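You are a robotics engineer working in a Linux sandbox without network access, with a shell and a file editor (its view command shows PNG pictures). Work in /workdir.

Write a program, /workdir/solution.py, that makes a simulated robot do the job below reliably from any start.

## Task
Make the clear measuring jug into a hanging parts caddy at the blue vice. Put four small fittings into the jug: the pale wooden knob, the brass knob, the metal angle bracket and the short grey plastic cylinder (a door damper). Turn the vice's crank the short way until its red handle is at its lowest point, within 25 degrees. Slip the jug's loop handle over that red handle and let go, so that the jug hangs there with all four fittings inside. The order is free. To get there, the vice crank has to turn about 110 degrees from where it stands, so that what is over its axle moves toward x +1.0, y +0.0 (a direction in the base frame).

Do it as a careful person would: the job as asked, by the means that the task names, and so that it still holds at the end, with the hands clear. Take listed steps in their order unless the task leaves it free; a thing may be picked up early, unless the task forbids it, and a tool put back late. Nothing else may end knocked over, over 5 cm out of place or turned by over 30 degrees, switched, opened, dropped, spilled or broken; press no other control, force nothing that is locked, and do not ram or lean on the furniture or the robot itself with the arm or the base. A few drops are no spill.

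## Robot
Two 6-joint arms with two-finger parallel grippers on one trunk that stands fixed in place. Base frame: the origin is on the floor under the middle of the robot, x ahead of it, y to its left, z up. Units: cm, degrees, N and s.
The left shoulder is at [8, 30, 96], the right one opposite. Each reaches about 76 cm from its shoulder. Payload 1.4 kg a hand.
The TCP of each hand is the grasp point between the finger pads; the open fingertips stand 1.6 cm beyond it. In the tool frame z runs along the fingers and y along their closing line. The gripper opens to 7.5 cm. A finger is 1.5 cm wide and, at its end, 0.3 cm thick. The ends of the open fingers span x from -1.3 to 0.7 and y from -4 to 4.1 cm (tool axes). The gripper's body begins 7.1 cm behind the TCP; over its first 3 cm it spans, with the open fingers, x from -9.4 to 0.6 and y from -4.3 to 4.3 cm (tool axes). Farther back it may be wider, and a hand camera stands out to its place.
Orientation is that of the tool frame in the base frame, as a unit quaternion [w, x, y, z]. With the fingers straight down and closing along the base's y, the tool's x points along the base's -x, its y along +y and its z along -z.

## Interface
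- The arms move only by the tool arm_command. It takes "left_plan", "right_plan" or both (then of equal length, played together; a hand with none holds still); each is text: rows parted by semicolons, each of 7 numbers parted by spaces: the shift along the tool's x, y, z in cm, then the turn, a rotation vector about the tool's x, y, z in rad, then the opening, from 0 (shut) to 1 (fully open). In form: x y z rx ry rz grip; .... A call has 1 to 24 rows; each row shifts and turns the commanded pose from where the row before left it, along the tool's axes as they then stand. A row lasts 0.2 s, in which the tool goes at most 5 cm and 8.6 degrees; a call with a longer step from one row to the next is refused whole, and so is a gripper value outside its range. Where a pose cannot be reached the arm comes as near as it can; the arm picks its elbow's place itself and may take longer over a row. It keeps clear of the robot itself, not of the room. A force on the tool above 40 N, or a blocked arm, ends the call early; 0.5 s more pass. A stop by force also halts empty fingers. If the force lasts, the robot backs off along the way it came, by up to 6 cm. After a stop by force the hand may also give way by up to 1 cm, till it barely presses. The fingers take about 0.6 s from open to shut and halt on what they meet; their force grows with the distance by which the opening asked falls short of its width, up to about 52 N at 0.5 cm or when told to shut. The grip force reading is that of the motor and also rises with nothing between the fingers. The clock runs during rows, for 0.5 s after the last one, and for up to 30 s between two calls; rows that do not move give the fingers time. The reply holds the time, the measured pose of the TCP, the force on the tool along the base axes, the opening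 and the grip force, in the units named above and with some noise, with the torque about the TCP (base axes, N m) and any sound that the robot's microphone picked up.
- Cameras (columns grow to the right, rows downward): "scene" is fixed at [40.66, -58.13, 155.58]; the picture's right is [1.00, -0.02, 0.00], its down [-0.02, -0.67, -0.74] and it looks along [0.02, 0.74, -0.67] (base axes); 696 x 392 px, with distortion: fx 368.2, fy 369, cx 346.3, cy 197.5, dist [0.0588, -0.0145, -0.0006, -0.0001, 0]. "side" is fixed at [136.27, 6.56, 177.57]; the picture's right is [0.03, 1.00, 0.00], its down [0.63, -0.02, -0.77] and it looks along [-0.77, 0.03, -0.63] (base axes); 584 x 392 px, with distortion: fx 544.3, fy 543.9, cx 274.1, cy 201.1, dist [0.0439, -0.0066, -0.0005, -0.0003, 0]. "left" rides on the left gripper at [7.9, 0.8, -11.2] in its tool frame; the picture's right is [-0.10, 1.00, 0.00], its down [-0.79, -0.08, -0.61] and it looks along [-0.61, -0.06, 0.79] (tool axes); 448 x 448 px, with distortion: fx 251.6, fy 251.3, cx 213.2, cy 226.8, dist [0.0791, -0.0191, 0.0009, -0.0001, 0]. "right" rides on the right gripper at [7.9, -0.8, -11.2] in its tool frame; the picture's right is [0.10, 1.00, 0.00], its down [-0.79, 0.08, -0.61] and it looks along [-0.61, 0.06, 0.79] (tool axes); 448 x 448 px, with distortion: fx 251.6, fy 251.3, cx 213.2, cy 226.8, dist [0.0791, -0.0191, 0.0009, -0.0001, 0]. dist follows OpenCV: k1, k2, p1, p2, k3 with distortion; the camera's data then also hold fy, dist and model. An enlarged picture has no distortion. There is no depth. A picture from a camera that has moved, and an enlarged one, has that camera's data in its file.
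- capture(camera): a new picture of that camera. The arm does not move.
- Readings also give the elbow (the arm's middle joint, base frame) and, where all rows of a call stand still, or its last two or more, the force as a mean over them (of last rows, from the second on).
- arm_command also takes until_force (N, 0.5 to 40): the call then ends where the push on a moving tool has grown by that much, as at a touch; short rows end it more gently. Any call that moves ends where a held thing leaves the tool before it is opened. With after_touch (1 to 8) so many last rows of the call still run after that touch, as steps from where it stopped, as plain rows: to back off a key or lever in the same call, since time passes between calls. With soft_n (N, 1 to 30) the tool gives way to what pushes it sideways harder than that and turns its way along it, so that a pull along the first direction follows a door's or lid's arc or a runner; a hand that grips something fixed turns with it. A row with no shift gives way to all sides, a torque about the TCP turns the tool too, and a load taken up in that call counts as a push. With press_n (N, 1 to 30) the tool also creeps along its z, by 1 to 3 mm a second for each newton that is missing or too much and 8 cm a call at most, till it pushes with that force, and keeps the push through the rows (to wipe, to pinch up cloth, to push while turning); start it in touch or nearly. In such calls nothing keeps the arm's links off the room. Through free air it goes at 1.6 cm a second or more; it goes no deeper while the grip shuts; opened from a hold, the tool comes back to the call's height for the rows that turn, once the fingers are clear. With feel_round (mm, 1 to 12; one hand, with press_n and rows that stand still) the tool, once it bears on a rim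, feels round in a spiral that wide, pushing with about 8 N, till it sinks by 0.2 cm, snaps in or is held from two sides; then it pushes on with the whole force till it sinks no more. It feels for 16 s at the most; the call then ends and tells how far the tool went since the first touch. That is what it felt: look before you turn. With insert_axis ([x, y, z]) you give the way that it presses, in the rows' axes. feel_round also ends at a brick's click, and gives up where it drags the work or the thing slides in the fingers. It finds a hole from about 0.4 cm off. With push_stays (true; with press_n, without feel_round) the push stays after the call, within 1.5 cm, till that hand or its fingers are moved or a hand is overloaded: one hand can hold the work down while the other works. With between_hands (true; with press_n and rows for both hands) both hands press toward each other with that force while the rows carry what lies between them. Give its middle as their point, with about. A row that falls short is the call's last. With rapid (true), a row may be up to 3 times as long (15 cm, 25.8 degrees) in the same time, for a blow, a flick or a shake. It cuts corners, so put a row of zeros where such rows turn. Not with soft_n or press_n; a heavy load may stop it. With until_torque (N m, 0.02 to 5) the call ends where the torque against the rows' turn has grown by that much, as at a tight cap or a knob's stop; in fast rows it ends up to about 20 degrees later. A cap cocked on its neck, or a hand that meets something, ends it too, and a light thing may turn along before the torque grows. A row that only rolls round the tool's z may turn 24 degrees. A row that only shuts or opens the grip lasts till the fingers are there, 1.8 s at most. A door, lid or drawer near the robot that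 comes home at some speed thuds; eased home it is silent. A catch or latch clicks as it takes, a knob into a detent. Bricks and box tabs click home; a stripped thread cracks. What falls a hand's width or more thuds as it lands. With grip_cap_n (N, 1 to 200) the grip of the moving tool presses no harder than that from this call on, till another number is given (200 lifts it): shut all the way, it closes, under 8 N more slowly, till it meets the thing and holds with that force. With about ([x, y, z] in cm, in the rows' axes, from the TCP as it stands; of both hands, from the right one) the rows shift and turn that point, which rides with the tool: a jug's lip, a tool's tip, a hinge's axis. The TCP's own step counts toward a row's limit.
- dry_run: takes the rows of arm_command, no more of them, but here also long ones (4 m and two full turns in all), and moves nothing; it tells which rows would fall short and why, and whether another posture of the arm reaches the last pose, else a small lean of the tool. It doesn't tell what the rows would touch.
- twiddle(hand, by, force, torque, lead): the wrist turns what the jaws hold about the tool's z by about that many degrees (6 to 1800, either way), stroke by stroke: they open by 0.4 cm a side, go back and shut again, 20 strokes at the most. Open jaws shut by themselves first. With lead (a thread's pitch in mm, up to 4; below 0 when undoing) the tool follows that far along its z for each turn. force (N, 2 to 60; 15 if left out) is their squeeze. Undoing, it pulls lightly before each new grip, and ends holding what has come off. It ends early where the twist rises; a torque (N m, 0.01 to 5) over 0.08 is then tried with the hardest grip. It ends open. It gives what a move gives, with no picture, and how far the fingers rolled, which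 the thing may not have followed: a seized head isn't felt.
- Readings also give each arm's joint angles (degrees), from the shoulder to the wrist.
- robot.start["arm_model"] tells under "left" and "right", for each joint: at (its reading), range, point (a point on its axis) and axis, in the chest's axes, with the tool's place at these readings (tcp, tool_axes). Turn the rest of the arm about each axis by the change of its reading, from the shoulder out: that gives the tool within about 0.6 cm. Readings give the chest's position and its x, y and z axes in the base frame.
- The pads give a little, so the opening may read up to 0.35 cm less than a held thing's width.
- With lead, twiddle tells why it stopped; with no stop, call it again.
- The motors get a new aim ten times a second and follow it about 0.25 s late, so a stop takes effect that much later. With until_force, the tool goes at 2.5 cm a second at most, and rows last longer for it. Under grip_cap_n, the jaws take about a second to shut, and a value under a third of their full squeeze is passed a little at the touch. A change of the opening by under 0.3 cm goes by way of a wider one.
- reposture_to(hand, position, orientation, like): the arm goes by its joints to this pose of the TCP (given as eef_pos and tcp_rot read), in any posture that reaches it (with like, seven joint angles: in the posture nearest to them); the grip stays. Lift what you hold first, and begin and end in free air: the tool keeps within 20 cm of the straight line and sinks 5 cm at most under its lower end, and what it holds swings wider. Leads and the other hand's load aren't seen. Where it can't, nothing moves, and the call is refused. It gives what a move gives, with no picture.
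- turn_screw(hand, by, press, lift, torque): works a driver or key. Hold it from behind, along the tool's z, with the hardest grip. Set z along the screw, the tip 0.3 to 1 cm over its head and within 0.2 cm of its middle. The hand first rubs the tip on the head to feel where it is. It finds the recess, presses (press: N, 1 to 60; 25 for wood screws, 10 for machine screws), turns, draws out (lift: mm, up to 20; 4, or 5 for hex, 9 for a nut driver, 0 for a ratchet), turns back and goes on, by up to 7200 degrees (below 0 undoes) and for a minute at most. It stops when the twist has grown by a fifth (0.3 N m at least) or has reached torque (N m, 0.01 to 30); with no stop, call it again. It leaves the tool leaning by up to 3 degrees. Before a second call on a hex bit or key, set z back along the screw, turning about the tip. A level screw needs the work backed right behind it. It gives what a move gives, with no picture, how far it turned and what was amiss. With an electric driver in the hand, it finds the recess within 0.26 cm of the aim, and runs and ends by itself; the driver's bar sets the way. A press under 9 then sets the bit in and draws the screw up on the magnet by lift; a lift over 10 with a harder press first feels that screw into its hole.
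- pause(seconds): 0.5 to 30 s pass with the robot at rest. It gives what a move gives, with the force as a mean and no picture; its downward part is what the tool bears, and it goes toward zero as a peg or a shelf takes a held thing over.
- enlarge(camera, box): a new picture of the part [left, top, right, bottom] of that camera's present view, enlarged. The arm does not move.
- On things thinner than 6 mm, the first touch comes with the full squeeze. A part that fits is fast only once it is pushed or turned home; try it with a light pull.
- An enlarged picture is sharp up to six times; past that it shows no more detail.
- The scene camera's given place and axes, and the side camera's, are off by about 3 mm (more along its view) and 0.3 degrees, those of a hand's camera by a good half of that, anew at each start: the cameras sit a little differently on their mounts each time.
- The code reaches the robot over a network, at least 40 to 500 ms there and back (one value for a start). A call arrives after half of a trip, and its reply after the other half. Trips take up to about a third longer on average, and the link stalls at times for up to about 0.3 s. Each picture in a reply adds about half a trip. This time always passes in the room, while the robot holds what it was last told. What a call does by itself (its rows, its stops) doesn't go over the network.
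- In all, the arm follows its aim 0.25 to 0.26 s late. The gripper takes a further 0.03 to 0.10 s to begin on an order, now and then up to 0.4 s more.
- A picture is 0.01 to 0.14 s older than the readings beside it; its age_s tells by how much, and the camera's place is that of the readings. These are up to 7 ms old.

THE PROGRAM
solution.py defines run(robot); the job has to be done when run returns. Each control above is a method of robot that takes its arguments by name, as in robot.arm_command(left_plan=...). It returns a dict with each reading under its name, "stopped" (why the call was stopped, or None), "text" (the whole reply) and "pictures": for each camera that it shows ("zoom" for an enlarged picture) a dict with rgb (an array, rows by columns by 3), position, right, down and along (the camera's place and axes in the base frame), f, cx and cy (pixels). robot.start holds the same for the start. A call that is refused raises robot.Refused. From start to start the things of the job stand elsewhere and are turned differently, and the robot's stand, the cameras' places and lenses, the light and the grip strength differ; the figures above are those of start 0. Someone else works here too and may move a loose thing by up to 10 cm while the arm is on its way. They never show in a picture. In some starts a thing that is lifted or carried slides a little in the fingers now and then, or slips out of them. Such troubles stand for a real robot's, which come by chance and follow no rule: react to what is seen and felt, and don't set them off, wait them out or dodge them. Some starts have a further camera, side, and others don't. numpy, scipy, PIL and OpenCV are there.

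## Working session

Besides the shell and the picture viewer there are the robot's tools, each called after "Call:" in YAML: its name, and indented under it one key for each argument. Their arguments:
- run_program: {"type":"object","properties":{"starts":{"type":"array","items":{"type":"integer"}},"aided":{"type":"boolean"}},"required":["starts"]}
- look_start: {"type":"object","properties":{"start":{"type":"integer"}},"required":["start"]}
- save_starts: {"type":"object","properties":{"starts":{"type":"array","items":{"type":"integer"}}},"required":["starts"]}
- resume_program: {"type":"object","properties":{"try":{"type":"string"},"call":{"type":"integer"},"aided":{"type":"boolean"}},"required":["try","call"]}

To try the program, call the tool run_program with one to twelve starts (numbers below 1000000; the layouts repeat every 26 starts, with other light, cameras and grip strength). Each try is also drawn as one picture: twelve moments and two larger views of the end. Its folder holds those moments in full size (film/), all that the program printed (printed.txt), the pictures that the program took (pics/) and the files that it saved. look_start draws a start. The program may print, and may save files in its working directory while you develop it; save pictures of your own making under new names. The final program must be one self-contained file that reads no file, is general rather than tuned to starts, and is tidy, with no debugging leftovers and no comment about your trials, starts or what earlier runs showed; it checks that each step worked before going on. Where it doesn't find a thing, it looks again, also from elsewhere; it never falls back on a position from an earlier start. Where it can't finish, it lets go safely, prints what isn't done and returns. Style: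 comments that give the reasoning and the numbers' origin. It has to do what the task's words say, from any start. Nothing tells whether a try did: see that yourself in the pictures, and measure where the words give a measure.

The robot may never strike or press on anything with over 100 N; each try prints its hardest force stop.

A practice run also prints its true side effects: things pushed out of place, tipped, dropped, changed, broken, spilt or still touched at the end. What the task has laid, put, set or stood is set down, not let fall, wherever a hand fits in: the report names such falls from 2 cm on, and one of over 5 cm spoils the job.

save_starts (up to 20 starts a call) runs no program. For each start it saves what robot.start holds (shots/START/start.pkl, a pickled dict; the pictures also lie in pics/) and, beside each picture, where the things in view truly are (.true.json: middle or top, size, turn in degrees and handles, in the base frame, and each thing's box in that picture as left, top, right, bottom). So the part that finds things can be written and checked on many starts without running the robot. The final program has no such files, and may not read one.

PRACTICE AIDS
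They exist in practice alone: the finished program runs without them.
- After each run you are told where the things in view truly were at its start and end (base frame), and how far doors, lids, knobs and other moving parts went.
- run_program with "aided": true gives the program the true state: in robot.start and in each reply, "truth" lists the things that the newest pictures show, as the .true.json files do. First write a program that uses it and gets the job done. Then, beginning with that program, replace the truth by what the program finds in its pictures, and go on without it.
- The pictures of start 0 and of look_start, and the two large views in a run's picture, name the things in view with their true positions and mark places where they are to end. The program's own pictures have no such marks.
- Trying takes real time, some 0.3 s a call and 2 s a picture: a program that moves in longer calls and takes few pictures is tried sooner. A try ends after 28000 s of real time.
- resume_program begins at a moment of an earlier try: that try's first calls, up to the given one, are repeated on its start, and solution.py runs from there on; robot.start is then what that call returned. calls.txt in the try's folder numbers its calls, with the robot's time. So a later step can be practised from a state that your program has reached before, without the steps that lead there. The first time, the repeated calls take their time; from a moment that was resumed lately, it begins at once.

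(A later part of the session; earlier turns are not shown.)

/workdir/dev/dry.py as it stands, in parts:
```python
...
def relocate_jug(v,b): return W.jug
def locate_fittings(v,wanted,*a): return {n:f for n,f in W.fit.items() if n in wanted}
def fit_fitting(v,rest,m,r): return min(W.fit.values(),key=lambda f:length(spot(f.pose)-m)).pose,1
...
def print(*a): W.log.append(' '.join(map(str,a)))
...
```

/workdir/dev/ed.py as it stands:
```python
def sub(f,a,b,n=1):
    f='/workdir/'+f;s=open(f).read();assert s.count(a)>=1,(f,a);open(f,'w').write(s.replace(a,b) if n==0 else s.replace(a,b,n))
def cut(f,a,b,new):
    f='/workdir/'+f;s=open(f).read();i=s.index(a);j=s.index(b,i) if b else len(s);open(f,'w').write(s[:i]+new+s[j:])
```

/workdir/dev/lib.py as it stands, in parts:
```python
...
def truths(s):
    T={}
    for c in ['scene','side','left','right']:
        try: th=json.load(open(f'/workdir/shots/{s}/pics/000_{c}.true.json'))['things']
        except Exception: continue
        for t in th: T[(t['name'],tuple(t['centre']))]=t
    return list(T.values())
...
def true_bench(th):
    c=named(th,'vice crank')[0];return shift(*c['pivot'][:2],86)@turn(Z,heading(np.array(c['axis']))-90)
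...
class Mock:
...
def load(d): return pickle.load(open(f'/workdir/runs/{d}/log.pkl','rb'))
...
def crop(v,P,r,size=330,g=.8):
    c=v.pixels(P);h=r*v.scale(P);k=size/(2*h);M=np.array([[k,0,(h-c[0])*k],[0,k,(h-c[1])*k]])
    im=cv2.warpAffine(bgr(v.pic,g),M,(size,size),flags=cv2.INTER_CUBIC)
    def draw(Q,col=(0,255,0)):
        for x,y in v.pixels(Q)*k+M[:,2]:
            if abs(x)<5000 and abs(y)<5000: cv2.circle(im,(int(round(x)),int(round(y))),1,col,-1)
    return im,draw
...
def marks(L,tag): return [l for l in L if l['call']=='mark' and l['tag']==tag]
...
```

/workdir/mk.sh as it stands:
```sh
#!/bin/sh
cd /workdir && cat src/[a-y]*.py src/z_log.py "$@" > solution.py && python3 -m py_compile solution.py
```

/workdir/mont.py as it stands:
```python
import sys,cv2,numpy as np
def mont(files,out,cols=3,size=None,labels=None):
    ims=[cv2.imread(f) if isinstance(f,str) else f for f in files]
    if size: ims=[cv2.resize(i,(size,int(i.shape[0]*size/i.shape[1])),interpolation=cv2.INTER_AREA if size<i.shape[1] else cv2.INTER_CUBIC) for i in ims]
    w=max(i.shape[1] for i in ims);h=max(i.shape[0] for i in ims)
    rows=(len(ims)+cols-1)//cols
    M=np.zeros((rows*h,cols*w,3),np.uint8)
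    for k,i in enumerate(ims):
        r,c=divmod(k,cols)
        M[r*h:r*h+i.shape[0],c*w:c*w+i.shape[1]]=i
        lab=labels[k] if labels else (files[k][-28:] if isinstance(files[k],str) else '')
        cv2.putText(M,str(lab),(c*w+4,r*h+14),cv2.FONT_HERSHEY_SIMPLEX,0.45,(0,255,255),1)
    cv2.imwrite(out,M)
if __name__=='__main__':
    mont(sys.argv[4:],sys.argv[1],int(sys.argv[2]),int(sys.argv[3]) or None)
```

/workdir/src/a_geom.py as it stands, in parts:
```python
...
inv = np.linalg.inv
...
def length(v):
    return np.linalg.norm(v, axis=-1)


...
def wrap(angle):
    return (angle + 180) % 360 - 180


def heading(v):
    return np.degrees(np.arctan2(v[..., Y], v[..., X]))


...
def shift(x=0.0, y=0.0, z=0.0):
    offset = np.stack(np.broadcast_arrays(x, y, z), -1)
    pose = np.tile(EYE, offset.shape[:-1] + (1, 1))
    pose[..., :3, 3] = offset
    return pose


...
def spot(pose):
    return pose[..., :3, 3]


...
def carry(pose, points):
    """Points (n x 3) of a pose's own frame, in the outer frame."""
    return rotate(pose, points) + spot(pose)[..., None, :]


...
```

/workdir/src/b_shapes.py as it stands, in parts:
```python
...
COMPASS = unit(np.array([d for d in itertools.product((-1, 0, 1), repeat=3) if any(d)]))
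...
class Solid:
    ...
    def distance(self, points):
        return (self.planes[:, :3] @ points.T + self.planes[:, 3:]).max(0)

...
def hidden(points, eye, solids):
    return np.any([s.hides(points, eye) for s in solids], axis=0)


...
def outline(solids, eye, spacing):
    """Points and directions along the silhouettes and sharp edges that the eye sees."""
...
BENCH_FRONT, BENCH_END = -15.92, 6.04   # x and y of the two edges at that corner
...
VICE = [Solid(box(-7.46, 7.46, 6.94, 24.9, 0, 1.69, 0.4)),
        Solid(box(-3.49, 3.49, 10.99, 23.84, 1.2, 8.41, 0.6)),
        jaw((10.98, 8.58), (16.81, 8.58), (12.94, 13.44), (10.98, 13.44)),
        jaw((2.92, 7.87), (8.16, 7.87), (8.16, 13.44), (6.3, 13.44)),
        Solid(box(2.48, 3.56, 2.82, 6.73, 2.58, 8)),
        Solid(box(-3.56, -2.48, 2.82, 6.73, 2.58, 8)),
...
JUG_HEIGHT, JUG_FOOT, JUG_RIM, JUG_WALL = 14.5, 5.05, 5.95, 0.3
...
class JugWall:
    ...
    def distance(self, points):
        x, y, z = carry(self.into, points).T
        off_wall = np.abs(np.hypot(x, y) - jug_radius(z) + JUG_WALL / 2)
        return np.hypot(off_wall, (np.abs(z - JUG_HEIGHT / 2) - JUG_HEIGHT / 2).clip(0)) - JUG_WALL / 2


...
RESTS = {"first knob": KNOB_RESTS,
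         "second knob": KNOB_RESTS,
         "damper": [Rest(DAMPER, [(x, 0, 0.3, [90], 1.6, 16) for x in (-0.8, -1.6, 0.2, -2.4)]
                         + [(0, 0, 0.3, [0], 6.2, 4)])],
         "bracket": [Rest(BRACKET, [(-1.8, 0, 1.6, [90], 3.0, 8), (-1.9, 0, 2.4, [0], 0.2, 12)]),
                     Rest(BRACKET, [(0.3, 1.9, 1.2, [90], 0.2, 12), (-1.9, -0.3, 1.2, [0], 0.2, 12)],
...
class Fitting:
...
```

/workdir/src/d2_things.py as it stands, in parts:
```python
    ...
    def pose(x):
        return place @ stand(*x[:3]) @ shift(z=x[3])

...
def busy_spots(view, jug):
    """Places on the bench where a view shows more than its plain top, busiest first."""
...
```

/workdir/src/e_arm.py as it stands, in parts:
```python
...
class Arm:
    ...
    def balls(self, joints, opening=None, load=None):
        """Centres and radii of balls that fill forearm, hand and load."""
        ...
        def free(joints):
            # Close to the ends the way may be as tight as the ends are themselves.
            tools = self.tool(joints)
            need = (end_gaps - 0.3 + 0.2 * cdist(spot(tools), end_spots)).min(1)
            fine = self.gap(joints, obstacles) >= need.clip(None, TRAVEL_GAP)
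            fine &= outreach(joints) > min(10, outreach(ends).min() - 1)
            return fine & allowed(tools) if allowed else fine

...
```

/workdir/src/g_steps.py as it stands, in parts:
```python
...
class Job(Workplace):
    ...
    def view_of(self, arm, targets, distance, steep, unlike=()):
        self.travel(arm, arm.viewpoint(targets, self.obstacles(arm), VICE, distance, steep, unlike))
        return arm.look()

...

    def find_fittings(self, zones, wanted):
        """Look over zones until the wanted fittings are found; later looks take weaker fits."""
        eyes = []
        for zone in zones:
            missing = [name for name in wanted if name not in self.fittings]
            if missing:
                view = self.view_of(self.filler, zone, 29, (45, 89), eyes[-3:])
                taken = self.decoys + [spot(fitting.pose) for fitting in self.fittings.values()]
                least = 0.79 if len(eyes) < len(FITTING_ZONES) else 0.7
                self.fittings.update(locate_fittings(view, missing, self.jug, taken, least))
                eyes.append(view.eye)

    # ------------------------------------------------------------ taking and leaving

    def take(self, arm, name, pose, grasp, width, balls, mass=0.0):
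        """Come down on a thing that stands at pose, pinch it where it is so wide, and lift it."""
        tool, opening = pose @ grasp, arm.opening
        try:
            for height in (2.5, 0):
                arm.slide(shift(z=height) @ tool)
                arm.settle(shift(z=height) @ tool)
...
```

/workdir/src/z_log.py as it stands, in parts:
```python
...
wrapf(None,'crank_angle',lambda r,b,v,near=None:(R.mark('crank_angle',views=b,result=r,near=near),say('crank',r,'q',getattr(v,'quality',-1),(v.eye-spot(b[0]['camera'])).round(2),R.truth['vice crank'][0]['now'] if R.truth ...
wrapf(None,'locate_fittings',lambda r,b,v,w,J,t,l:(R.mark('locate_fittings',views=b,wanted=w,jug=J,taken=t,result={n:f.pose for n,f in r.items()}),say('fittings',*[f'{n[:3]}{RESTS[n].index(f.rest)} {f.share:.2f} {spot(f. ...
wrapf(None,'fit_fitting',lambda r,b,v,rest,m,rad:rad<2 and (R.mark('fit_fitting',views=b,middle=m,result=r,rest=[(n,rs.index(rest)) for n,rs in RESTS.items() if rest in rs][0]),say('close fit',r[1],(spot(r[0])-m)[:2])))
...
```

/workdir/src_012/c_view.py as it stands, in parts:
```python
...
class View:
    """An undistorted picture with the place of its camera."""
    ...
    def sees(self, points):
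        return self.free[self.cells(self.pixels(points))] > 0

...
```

View /workdir/v/a.png

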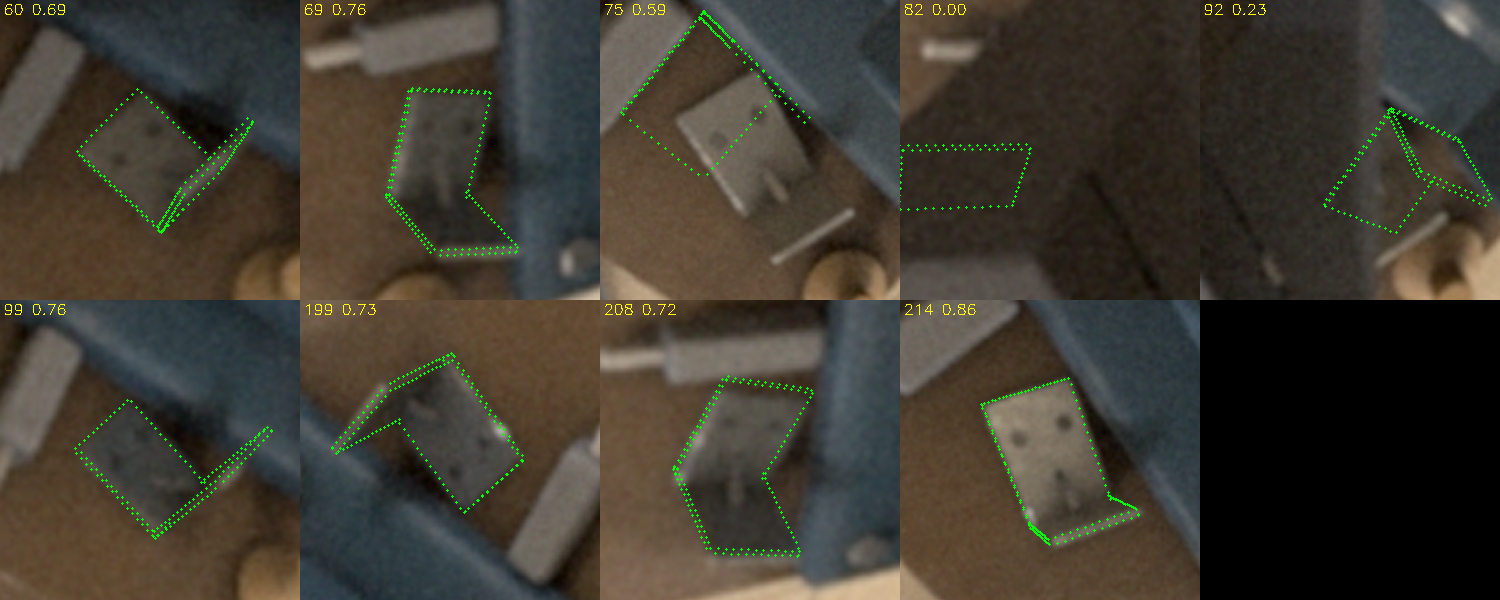

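```bash
cd /workdir && cat > dev/mk_fitviews.py <<'E'
exec(open('/workdir/dev/lib.py').read())
out=[]
for d in sorted(glob.glob('/workdir/runs/01[1-9]_*')+glob.glob('/workdir/runs/02*')):
    d=os.path.basename(d)
    try: L=load(d)
    except Exception: continue
    if not L[0]['r'].get('truth'): continue
    B=true_bench(truths(int(d.split('start')[1])%26))
    for m in marks(L,'locate_fittings'):
        b=m['views'][0];r=L[b['i']]['r']
        th=[(t['name'],spot(inv(B)@shift(*t['centre'])),t.get('yaw',0)-heading(B[:3,0]),t.get('tilt',0)) for t in r['truth'] if t['name'] in('door knob','door damper','angle bracket')]
        out.append(dict(d=d,t=m['t'],p=r['pictures']['zoom'],b=b,jug=m['jug'],th=th,wanted=m['wanted'],taken=m['taken']))
pickle.dump(out,open('/workdir/dev/fitviews.pkl','wb'));print(len(out))
E
python3 dev/mk_fitviews.py; cat > dev/t_fits.py <<'E'
exec(open('/workdir/dev/lib.py').read())
from multiprocessing import Pool
D=pickle.load(open('/workdir/dev/fitviews.pkl','rb'))
NAME={'first knob':'door knob','damper':'door damper','bracket':'angle bracket'}
def mkview(o):
    v=View(o['p'],o['b']['camera'].copy());v.pic=o['p'];v.free=np.unpackbits(o['b']['free'])[:v.free.size].reshape(v.free.shape);return v
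def possible(rest,pose,jug):
    points = carry(pose, np.r_[rest.balls[:, :3], [[0, 0, 0]]]) * [1, 1, 0] + [0, 0, 0.85]
    return pose[X, 3] > BENCH_FRONT and pose[Y, 3] > BENCH_END and length(spot(pose)-spot(jug))>JUG_FOOT+.5 and min(s.distance(points).min() for s in VICE) > -0.5
def one(i):
    o=D[i];v=mkview(o);res=[]
    for s in busy_spots(v,o['jug']):
        for n in NAME:
            for k,rest in enumerate(RESTS[n]):
                P,q=fit_fitting(v,rest,s,2.4)
                if q>.5 and possible(rest,P,o['jug']):
                    near=[t for t in o['th'] if length((t[1]-spot(P))[:2])<2.2]
                    ok=any(t[0]==NAME[n] and length((t[1]-spot(P))[:2])<.9 and (t[3]>20)==(k>0) and (k>0 or n=='first knob' or abs(wrap(t[2]-heading(P[:3,0])))<15) for t in near)
                    res.append((n,k,float(q),P,ok,bool(near)))
    return res
if __name__=='__main__':
    with Pool(2) as p: R=p.map(one,range(len(D)))
    pickle.dump(R,open(sys.argv[1],'wb'))
E
export OMP_NUM_THREADS=1 OPENBLAS_NUM_THREADS=1; time python3 dev/t_fits.py /tmp/f0.pkl
```

```text
192
real	8m14.885s
user	15m16.661s
sys	0m3.238s
```

```bash
cd /workdir && cat > dev/s_fits.py <<'E'
exec(open('/workdir/dev/t_fits.py').read().replace("if __name__=='__main__':","if 0:"))
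R=pickle.load(open(sys.argv[1],'rb'))
bins=[.5,.6,.65,.7,.75,.79,.85,1.01];print('bins',bins)
for n in NAME:
  for k in range(len(RESTS[n])):
    rows={'right':[],'on other':[],'on nothing':[]}
    for res in R:
        seen=[]
        for r in sorted(res,key=lambda r:-r[2]):
            if r[:2]==(n,k) and not any(length(spot(r[3])-s)<1 for s in seen):
                seen.append(spot(r[3]));rows['right' if r[4] else 'on other' if r[5] else 'on nothing'].append(r[2])
    for key,v in rows.items(): print(f'{n:11}{k} {key:11}',np.histogram(v,bins)[0])
# recall
miss=0;tot=0
for o,res in zip(D,R):
    v=mkview(o)
    for t in o['th']:
        if t[3]<20 and t[1][2]<2.5 and length((t[1]-spot(o['jug']))[:2])>6 and v.sees(t[1]+2.2*COMPASS*[1,1,.4]).all() and length(t[1]-v.eye)<43 and not hidden(t[1][None],v.eye,VICE)[0]:
            q=max([r[2] for r in res if r[4] and length((spot(r[3])-t[1])[:2])<1]+[0]);tot+=1
            if q<.79: miss+=1;print(o['d'],round(o['t']),t[0],t[1].round(1),'%.2f'%q,'dist %.0f'%length(t[1]-v.eye))
print(miss,tot)
E
python3 dev/s_fits.py /tmp/f0.pkl
```

```text
bins [0.5, 0.6, 0.65, 0.7, 0.75, 0.79, 0.85, 1.01]
first knob 0 right       [  5   0   0   2   3  17 100]
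first knob 0 on other    [42  8  3  0  0  0  0]
first knob 0 on nothing  [19  1  0  0  0  0  0]
first knob 1 right       [0 0 0 0 0 1 0]
first knob 1 on other    [113  34  29  25  19   4   0]
first knob 1 on nothing  [58 11  3  2  0  0  0]
damper     0 right       [ 1  1  1  3  1  2 71]
damper     0 on other    [64 18  5  1  3  9 10]
damper     0 on nothing  [69 11  5  4  0  1  0]
bracket    0 right       [ 0  2  1  5  2 11 49]
bracket    0 on other    [76 24  6  2  1  0  0]
bracket    0 on nothing  [78 10  6  2  0  1  0]
bracket    1 right       [0 0 0 0 0 0 0]
bracket    1 on other    [90 26 12  7  0  0  0]
bracket    1 on nothing  [125  18  10   1   0   2   0]
bracket    2 right       [0 0 0 0 0 0 0]
bracket    2 on other    [63 18  8  5  0  0  0]
bracket    2 on nothing  [64  8  6  0  1  0  1]
012_start1 59 door knob [-10.5   8.5   1.3] 0.78 dist 35
012_start8 69 angle bracket [-13.   18.7   2. ] 0.00 dist 36
013_start13 50 angle bracket [-11.2  19.3   2. ] 0.69 dist 36
013_start13 60 door damper [-2.7 28.1  0.7] 0.78 dist 38
013_start18 62 angle bracket [-5.5 29.6  2. ] 0.77 dist 33
013_start19 54 angle bracket [-12.   16.7   2. ] 0.71 dist 36
013_start19 67 angle bracket [-12.   16.7   2. ] 0.76 dist 32
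013_start24 72 door knob [-12.6   8.5   1.3] 0.77 dist 39
014_start31 60 angle bracket [-9.7 14.3  2. ] 0.72 dist 36
014_start31 69 angle bracket [-9.7 14.3  2. ] 0.74 dist 37
014_start31 69 door damper [-11.   18.9   0.7] 0.74 dist 36
014_start31 75 angle bracket [-9.7 14.3  2. ] 0.00 dist 27
014_start31 99 angle bracket [-9.7 14.3  2. ] 0.00 dist 38
014_start31 199 angle bracket [-9.7 14.3  2. ] 0.74 dist 34
014_start31 208 angle bracket [-9.7 14.3  2. ] 0.72 dist 42
014_start31 208 door damper [-11.   18.9   0.7] 0.67 dist 40
16 245
```

```bash
cd /workdir && cat > dev/v_fits.py <<'E'
exec(open('/workdir/dev/t_fits.py').read().replace("if __name__=='__main__':","if 0:"))
R=pickle.load(open(sys.argv[1],'rb'));ims=[]
for o,res in zip(D,R):
    for n,k,q,P,ok,near in res:
        if not near and q>float(sys.argv[2]):
            v=mkview(o);im,draw=crop(v,spot(P)+[0,0,1],7,250);draw(carry(P,outline(RESTS[n][k].solids,spot(inv(P)@v.camera),.35)[0]))
            cv2.putText(im,f"{o['d'][1:3]}/{o['d'][9:]} {o['t']:.0f} {n[:3]}{k} {q:.2f} {spot(P)[:2].round()}",(3,14),0,.42,(0,255,255));ims.append(im)
while len(ims)%6: ims.append(ims[0]*0)
cv2.imwrite('/workdir/v/a.png',np.vstack([np.hstack(ims[i:i+6]) for i in range(0,len(ims),6)]))
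E
python3 dev/v_fits.py /tmp/f0.pkl 0.69
```

```text
(no output)
```

View /workdir/v/a.png

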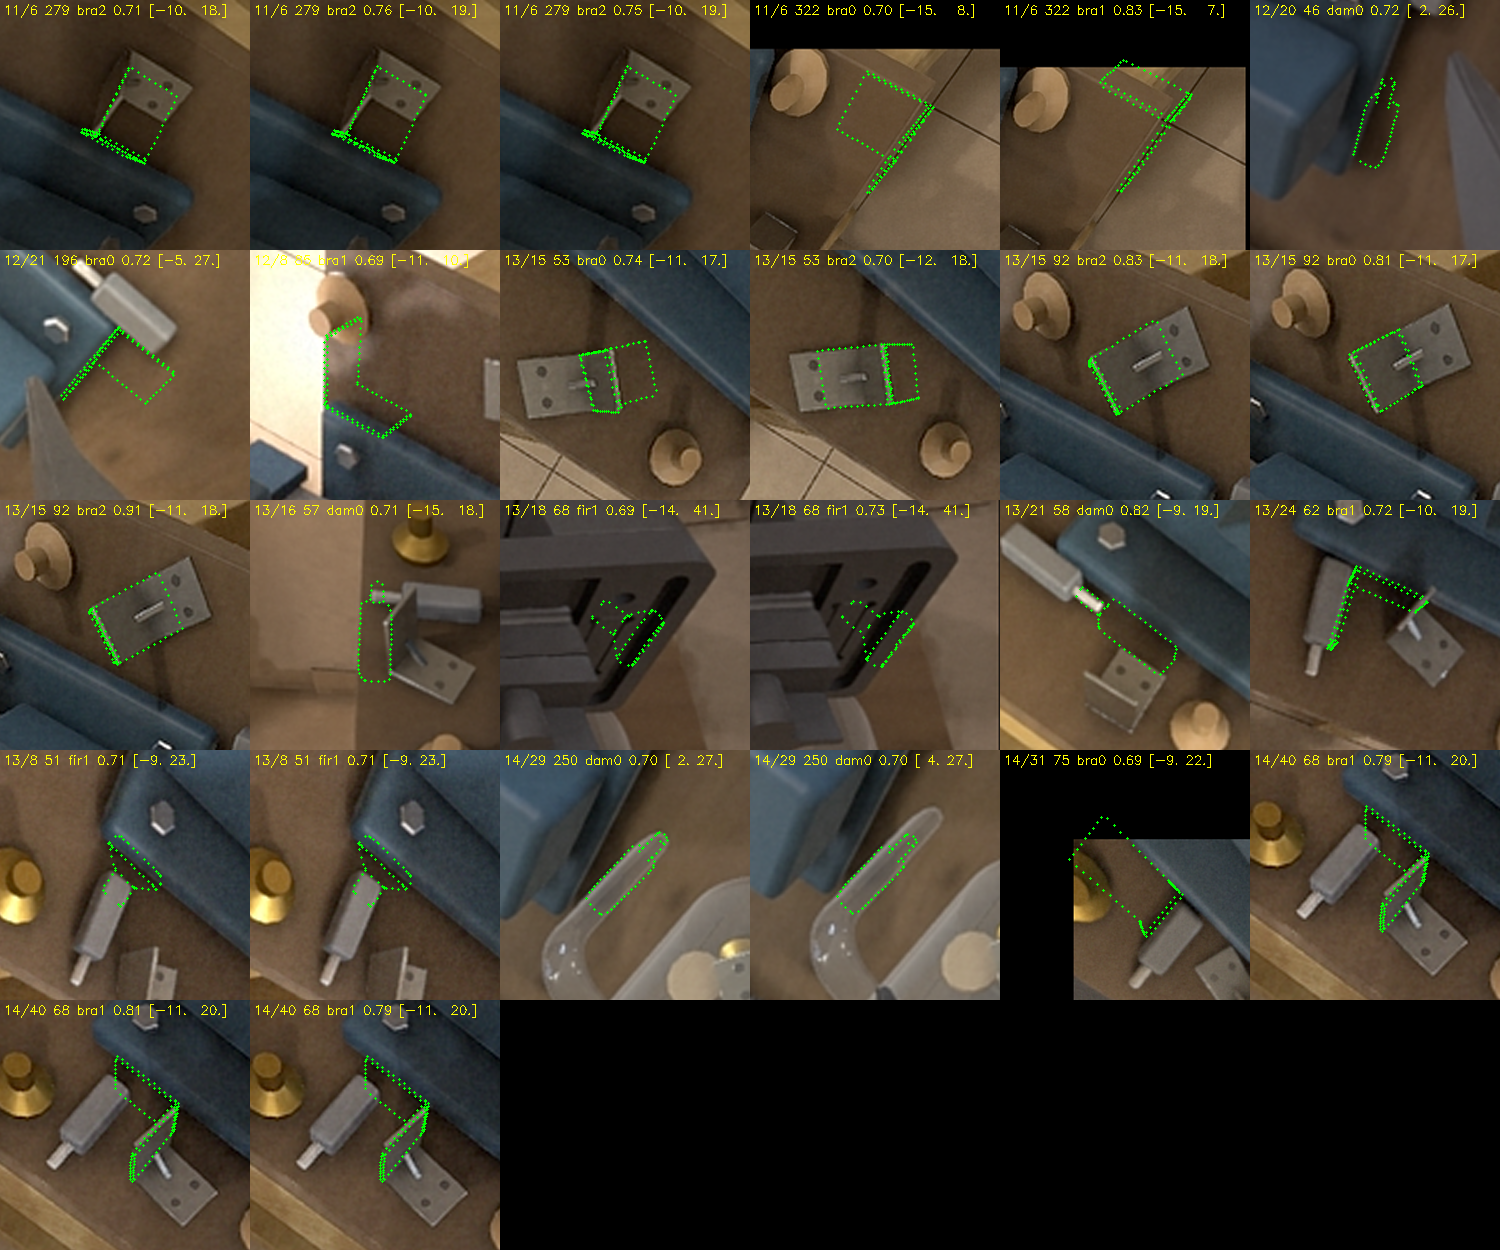

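```bash
cd /workdir && cat > dev/s_pairs.py <<'E'
exec(open('/workdir/dev/t_fits.py').read().replace("if __name__=='__main__':","if 0:"))
R=pickle.load(open(sys.argv[1],'rb'));n_pairs=0;good=0;seen=set()
for i,j in itertools.combinations(range(len(D)),2):
    if D[i]['d']!=D[j]['d']: continue
    n_pairs+=1
    for a in R[i]:
        for b in R[j]:
            if a[:2]==b[:2] and min(a[2],b[2])>.58:
                sym=RESTS[a[0]][a[1]].symmetry;ang=abs((heading(a[3][:3,0])-heading(b[3][:3,0])+sym/2)%sym-sym/2)
                if length(spot(a[3])-spot(b[3]))<.6 and ang<12:
                    key=(i,j,a[0],a[1],tuple(spot(a[3]).round()))
                    if key in seen: continue
                    seen.add(key)
                    if a[4] or b[4]: good+=1
                    else: print(D[i]['d'],round(D[i]['t']),round(D[j]['t']),a[:2],'%.2f %.2f'%(a[2],b[2]),spot(a[3])[:2].round(),'on other' if a[5] else 'NOTHING','eyes apart %.0f'%length(spot(D[i]['b']['camera'])-spot(D[j]['b']['camera'])))
print(n_pairs,good)
E
python3 dev/s_pairs.py /tmp/f0.pkl
```

```text
011_start6 61 210 ('bracket', 2) 0.60 0.61 [-10.  19.] on other eyes apart 17
011_start6 61 279 ('first knob', 1) 0.61 0.58 [-9. 19.] NOTHING eyes apart 6
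011_start6 61 279 ('bracket', 1) 0.65 0.58 [-12.  18.] on other eyes apart 6
011_start6 61 279 ('bracket', 2) 0.60 0.71 [-10.  19.] on other eyes apart 6
011_start6 61 279 ('first knob', 1) 0.66 0.68 [-9.  8.] on other eyes apart 6
011_start6 61 279 ('bracket', 1) 0.66 0.73 [-12.  19.] on other eyes apart 6
011_start6 61 291 ('bracket', 1) 0.65 0.65 [-12.  18.] on other eyes apart 3
011_start6 61 291 ('first knob', 1) 0.66 0.70 [-9.  8.] on other eyes apart 3
011_start6 61 291 ('bracket', 1) 0.66 0.65 [-12.  19.] on other eyes apart 3
011_start6 210 279 ('bracket', 2) 0.61 0.71 [-10.  19.] NOTHING eyes apart 15
011_start6 247 291 ('first knob', 1) 0.63 0.66 [-9.  8.] on other eyes apart 9
011_start6 279 291 ('first knob', 1) 0.68 0.70 [-10.   8.] on other eyes apart 4
011_start6 279 291 ('bracket', 1) 0.73 0.65 [-12.  19.] on other eyes apart 4
012_start1 59 74 ('damper', 0) 0.84 0.89 [-10.  22.] on other eyes apart 20
012_start13 46 122 ('first knob', 1) 0.72 0.70 [-10.   8.] on other eyes apart 8
012_start16 50 74 ('bracket', 0) 0.62 0.59 [-12.  17.] on other eyes apart 6
012_start16 50 74 ('first knob', 1) 0.73 0.66 [-11.  10.] on other eyes apart 6
012_start16 50 74 ('damper', 0) 0.81 0.87 [-10.  21.] on other eyes apart 6
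012_start16 50 74 ('bracket', 0) 0.60 0.62 [-12.  26.] on other eyes apart 6
012_start2 59 69 ('first knob', 1) 0.76 0.60 [-5. 28.] on other eyes apart 14
012_start2 59 179 ('first knob', 1) 0.76 0.65 [-5. 28.] on other eyes apart 12
012_start21 196 200 ('bracket', 0) 0.72 0.60 [-5. 27.] NOTHING eyes apart 5
012_start21 196 204 ('bracket', 0) 0.72 0.61 [-5. 27.] NOTHING eyes apart 3
012_start21 196 204 ('bracket', 1) 0.63 0.58 [-5. 27.] NOTHING eyes apart 3
012_start21 196 219 ('bracket', 0) 0.72 0.59 [-5. 27.] NOTHING eyes apart 8
012_start21 200 219 ('bracket', 0) 0.60 0.59 [-5. 27.] NOTHING eyes apart 3
012_start8 69 77 ('damper', 0) 0.79 0.78 [-10.  23.] on other eyes apart 16
012_start8 69 85 ('damper', 0) 0.65 0.58 [-11.   8.] on other eyes apart 18
012_start8 69 85 ('damper', 0) 0.79 0.86 [-10.  23.] on other eyes apart 18
012_start8 77 85 ('damper', 0) 0.78 0.86 [-10.  23.] on other eyes apart 23
012_start8 248 338 ('bracket', 0) 0.63 0.61 [-9.  8.] NOTHING eyes apart 3
012_start8 338 345 ('bracket', 1) 0.61 0.66 [-10.  11.] NOTHING eyes apart 1
013_start15 53 83 ('first knob', 1) 0.83 0.64 [-13.  12.] on other eyes apart 11
013_start15 53 83 ('bracket', 0) 0.74 0.62 [-11.  17.] NOTHING eyes apart 11
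013_start15 53 92 ('first knob', 1) 0.83 0.62 [-13.  12.] on other eyes apart 12
013_start15 53 92 ('bracket', 0) 0.74 0.81 [-11.  17.] NOTHING eyes apart 12
013_start15 53 92 ('bracket', 2) 0.70 0.83 [-12.  18.] NOTHING eyes apart 12
013_start15 83 92 ('first knob', 1) 0.65 0.59 [-13.  12.] on other eyes apart 9
013_start15 83 92 ('bracket', 1) 0.61 0.66 [-12.  20.] on other eyes apart 9
013_start15 83 92 ('bracket', 0) 0.62 0.81 [-10.  17.] NOTHING eyes apart 9
013_start19 54 67 ('first knob', 1) 0.77 0.67 [-10.   8.] on other eyes apart 13
013_start19 54 67 ('damper', 0) 0.87 0.85 [-10.  22.] on other eyes apart 13
013_start19 54 82 ('damper', 0) 0.87 0.60 [-10.  22.] on other eyes apart 18
013_start19 54 88 ('damper', 0) 0.87 0.82 [-10.  22.] on other eyes apart 9
013_start19 67 82 ('damper', 0) 0.85 0.60 [-10.  22.] on other eyes apart 24
013_start19 67 88 ('damper', 0) 0.85 0.82 [-10.  22.] on other eyes apart 18
013_start19 82 88 ('damper', 0) 0.60 0.82 [-10.  22.] on other eyes apart 12
013_start21 58 92 ('damper', 0) 0.61 0.66 [-9. 19.] NOTHING eyes apart 7
013_start21 58 92 ('bracket', 2) 0.70 0.68 [-13.  17.] on other eyes apart 7
013_start21 58 92 ('bracket', 0) 0.60 0.72 [-10.  17.] on other eyes apart 7
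014_start31 69 99 ('first knob', 0) 0.70 0.63 [-9. 14.] on other eyes apart 15
014_start31 69 99 ('first knob', 0) 0.63 0.63 [-10.  15.] on other eyes apart 15
014_start31 69 208 ('bracket', 2) 0.60 0.64 [-10.  12.] NOTHING eyes apart 11
014_start31 69 208 ('bracket', 1) 0.60 0.59 [-11.  21.] on other eyes apart 11
014_start31 75 214 ('bracket', 1) 0.70 0.66 [-10.  18.] on other eyes apart 9
014_start31 199 214 ('bracket', 1) 0.66 0.66 [-11.  18.] on other eyes apart 14
014_start35 57 84 ('first knob', 1) 0.64 0.70 [-14.   9.] on other eyes apart 8
783 291
```

```bash
cd /workdir && sed -e 's/^    o=D\[i\];v=mkview(o);res=\[\]$/    o=D[i];v=mkview(o);res=[];sp=busy_spots(v,o["jug"]);mask=np.zeros_like(v.free);mask[v.cells(v.pixels(outline(VICE+BOLTS+[BENCH_TOP],v.eye,0.1)[0]))]=1;v.free[cv2.dilate(mask,np.ones((5,5)))>0]=0/' -e "s/for s in busy_spots(v,o\['jug'\]):/for s in sp:/" dev/t_fits.py > dev/t_fits2.py; export OMP_NUM_THREADS=1 OPENBLAS_NUM_THREADS=1; python3 -c "
import pickle;D=pickle.load(open('/workdir/dev/fitviews.pkl','rb'));print(D[0]['p']['f'],D[0]['p']['rgb'].shape)"; time timeout 570 python3 dev/t_fits2.py /tmp/f1.pkl; python3 dev/s_fits.py /tmp/f1.pkl
```

```text
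263.2 (448, 448, 3)
bins [0.5, 0.6, 0.65, 0.7, 0.75, 0.79, 0.85, 1.01]
first knob 0 right       [ 6  1  2  8  5 16 88]
first knob 0 on other    [38  6  3  0  0  0  0]
first knob 0 on nothing  [5 0 0 0 0 0 0]
first knob 1 right       [0 0 0 0 0 1 0]
first knob 1 on other    [106  35  30  22  20   3   0]
first knob 1 on nothing  [31  7  1  1  0  0  0]
damper     0 right       [ 1  1  1  3  2  3 69]
damper     0 on other    [57 16  5  3  1  2 18]
damper     0 on nothing  [30  8  3  3  0  0  0]
bracket    0 right       [ 0  2  1  4  3 11 50]
bracket    0 on other    [80 22  9  4  0  1  0]
bracket    0 on nothing  [33  8  4  2  1  1  0]
bracket    1 right       [0 0 0 0 0 0 0]
bracket    1 on other    [81 19  8  4  0  1  0]
bracket    1 on nothing  [66 13  4  2  3  0  0]
bracket    2 right       [0 0 0 0 0 0 0]
bracket    2 on other    [53 17  9  6  0  0  0]
bracket    2 on nothing  [48  4  2  0  1  1  0]
011_start6 61 door knob [-9.5  8.1  1.3] 0.72 dist 31
011_start6 178 door knob [-9.5  8.1  1.3] 0.77 dist 39
011_start6 210 door knob [-9.5  8.1  1.3] 0.52 dist 39
011_start6 279 door knob [-9.5  8.1  1.3] 0.73 dist 36
011_start6 291 door knob [-9.5  8.1  1.3] 0.76 dist 34
012_start1 59 door knob [-10.5   8.5   1.3] 0.76 dist 35
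012_start13 55 door knob [-9.8  8.1  1.3] 0.65 dist 37
012_start13 122 door knob [-9.8  8.1  1.3] 0.77 dist 36
012_start8 69 angle bracket [-13.   18.7   2. ] 0.71 dist 36
012_start8 85 door knob [-12.9   7.9   1.3] 0.74 dist 39
013_start13 50 angle bracket [-11.2  19.3   2. ] 0.69 dist 36
013_start13 60 door damper [-2.7 28.1  0.7] 0.78 dist 38
013_start18 56 door knob [-9.5  8.1  1.3] 0.69 dist 34
013_start18 62 angle bracket [-5.5 29.6  2. ] 0.77 dist 33
013_start19 54 angle bracket [-12.   16.7   2. ] 0.71 dist 36
013_start19 67 door knob [-10.    8.4   1.3] 0.77 dist 36
013_start19 67 angle bracket [-12.   16.7   2. ] 0.77 dist 32
013_start24 72 door knob [-12.6   8.5   1.3] 0.71 dist 39
014_start31 60 angle bracket [-9.7 14.3  2. ] 0.76 dist 36
014_start31 69 door damper [-11.   18.9   0.7] 0.70 dist 36
014_start31 75 angle bracket [-9.7 14.3  2. ] 0.00 dist 27
014_start31 99 angle bracket [-9.7 14.3  2. ] 0.00 dist 38
014_start31 199 angle bracket [-9.7 14.3  2. ] 0.75 dist 34
014_start31 208 angle bracket [-9.7 14.3  2. ] 0.74 dist 42
014_start31 208 door damper [-11.   18.9   0.7] 0.67 dist 40
014_start37 56 door knob [-9.9  7.7  1.3] 0.74 dist 40
26 245
real	8m19.779s
user	15m54.339s
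sys	0m3.090s
```

```bash
cd /workdir && cat > /tmp/e.py <<'E'
exec(open('/workdir/dev/ed.py').read())
cut('src/d2_things.py','def locate_fittings(',None,'''def locate_fittings(view, wanted, jug, taken, fits, least):
    """The wanted fittings, away from the taken places, by their best fits that exceed least.

    This view's fits (share, rest, pose) are added to those of earlier views.
    """
    found, taken = {}, list(taken)

    def vacant(point):
        return (length(point - spot(jug)) > JUG_FOOT + 0.5
                and all(length((point - other)[:2]) > 2.2 for other in taken))

    def possible(rest, pose):
        # Its footprint, at half the height of the vice's base, must be clear of the vice.
        points = carry(pose, np.r_[rest.balls[:, :3], [[0, 0, 0]]]) * [1, 1, 0] + [0, 0, 0.85]
        on_bench = pose[X, 3] > BENCH_FRONT and pose[Y, 3] > BENCH_END
        return on_bench and vacant(spot(pose)) and min(s.distance(points).min() for s in VICE) > -0.5

    spots = busy_spots(view, jug)
    # The rarer rests easily fit on borrowed edges, so they come second and have to do better.
    for kinds, handicap in ((slice(0, 1), 0), (slice(1, None), 0.05)):
        rests = {rest for name in wanted if name not in found for rest in RESTS[name][kinds]}
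        for middle, rest in itertools.product(filter(vacant, spots), rests):
            pose, share = fit_fitting(view, rest, middle, 2.4)
            fits.append((share - handicap, rest, pose))
        for share, rest, pose in sorted(fits, key=lambda fit: -fit[0]):
            names = [name for name in wanted if name not in found and rest in RESTS[name]]
            if share > least and names and possible(rest, pose):
                found[names[0]] = Fitting(names[0], rest, pose)
                found[names[0]].share = share
                taken.append(spot(pose))
    return found
''')
cut('src/g_steps.py','    def find_fittings(','    # ------------------------------------------------------------ taking','''    def find_fittings(self, zones, wanted):
        """Look over zones until the wanted fittings are found."""
        eyes, fits = [], []
        for zone in zones:
            missing = [name for name in wanted if name not in self.fittings]
            if missing:
                view = self.view_of(self.filler, zone, 29, (45, 89), eyes[-3:])
                taken = self.decoys + [spot(fitting.pose) for fitting in self.fittings.values()]
                # A clear sight meets 0.8 of an outline or more; with nothing better, less will do.
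                least = 0.79 - 0.014 * len(eyes)
                self.fittings.update(locate_fittings(view, missing, self.jug, taken, fits, least))
                eyes.append(view.eye)

''')
sub('src/z_log.py',"lambda r,b,v,w,J,t,l:","lambda r,b,v,w,J,t,fits,l:")
E
python3 /tmp/e.py; ./mk.sh; dev/par.sh dev/dry.py - 0 3
```

```text
0 OK  92 19s l133/40>[-7. 39.] | l-137/30 | hung tilt 50
1 OK  81 19s l-130/50 | hung tilt 50
2 OK  80 14s l-103/40 | hung tilt 50
3 OK  95 17s l-152/40>[-11.  55.] | l-103/40 | hung tilt 50
```

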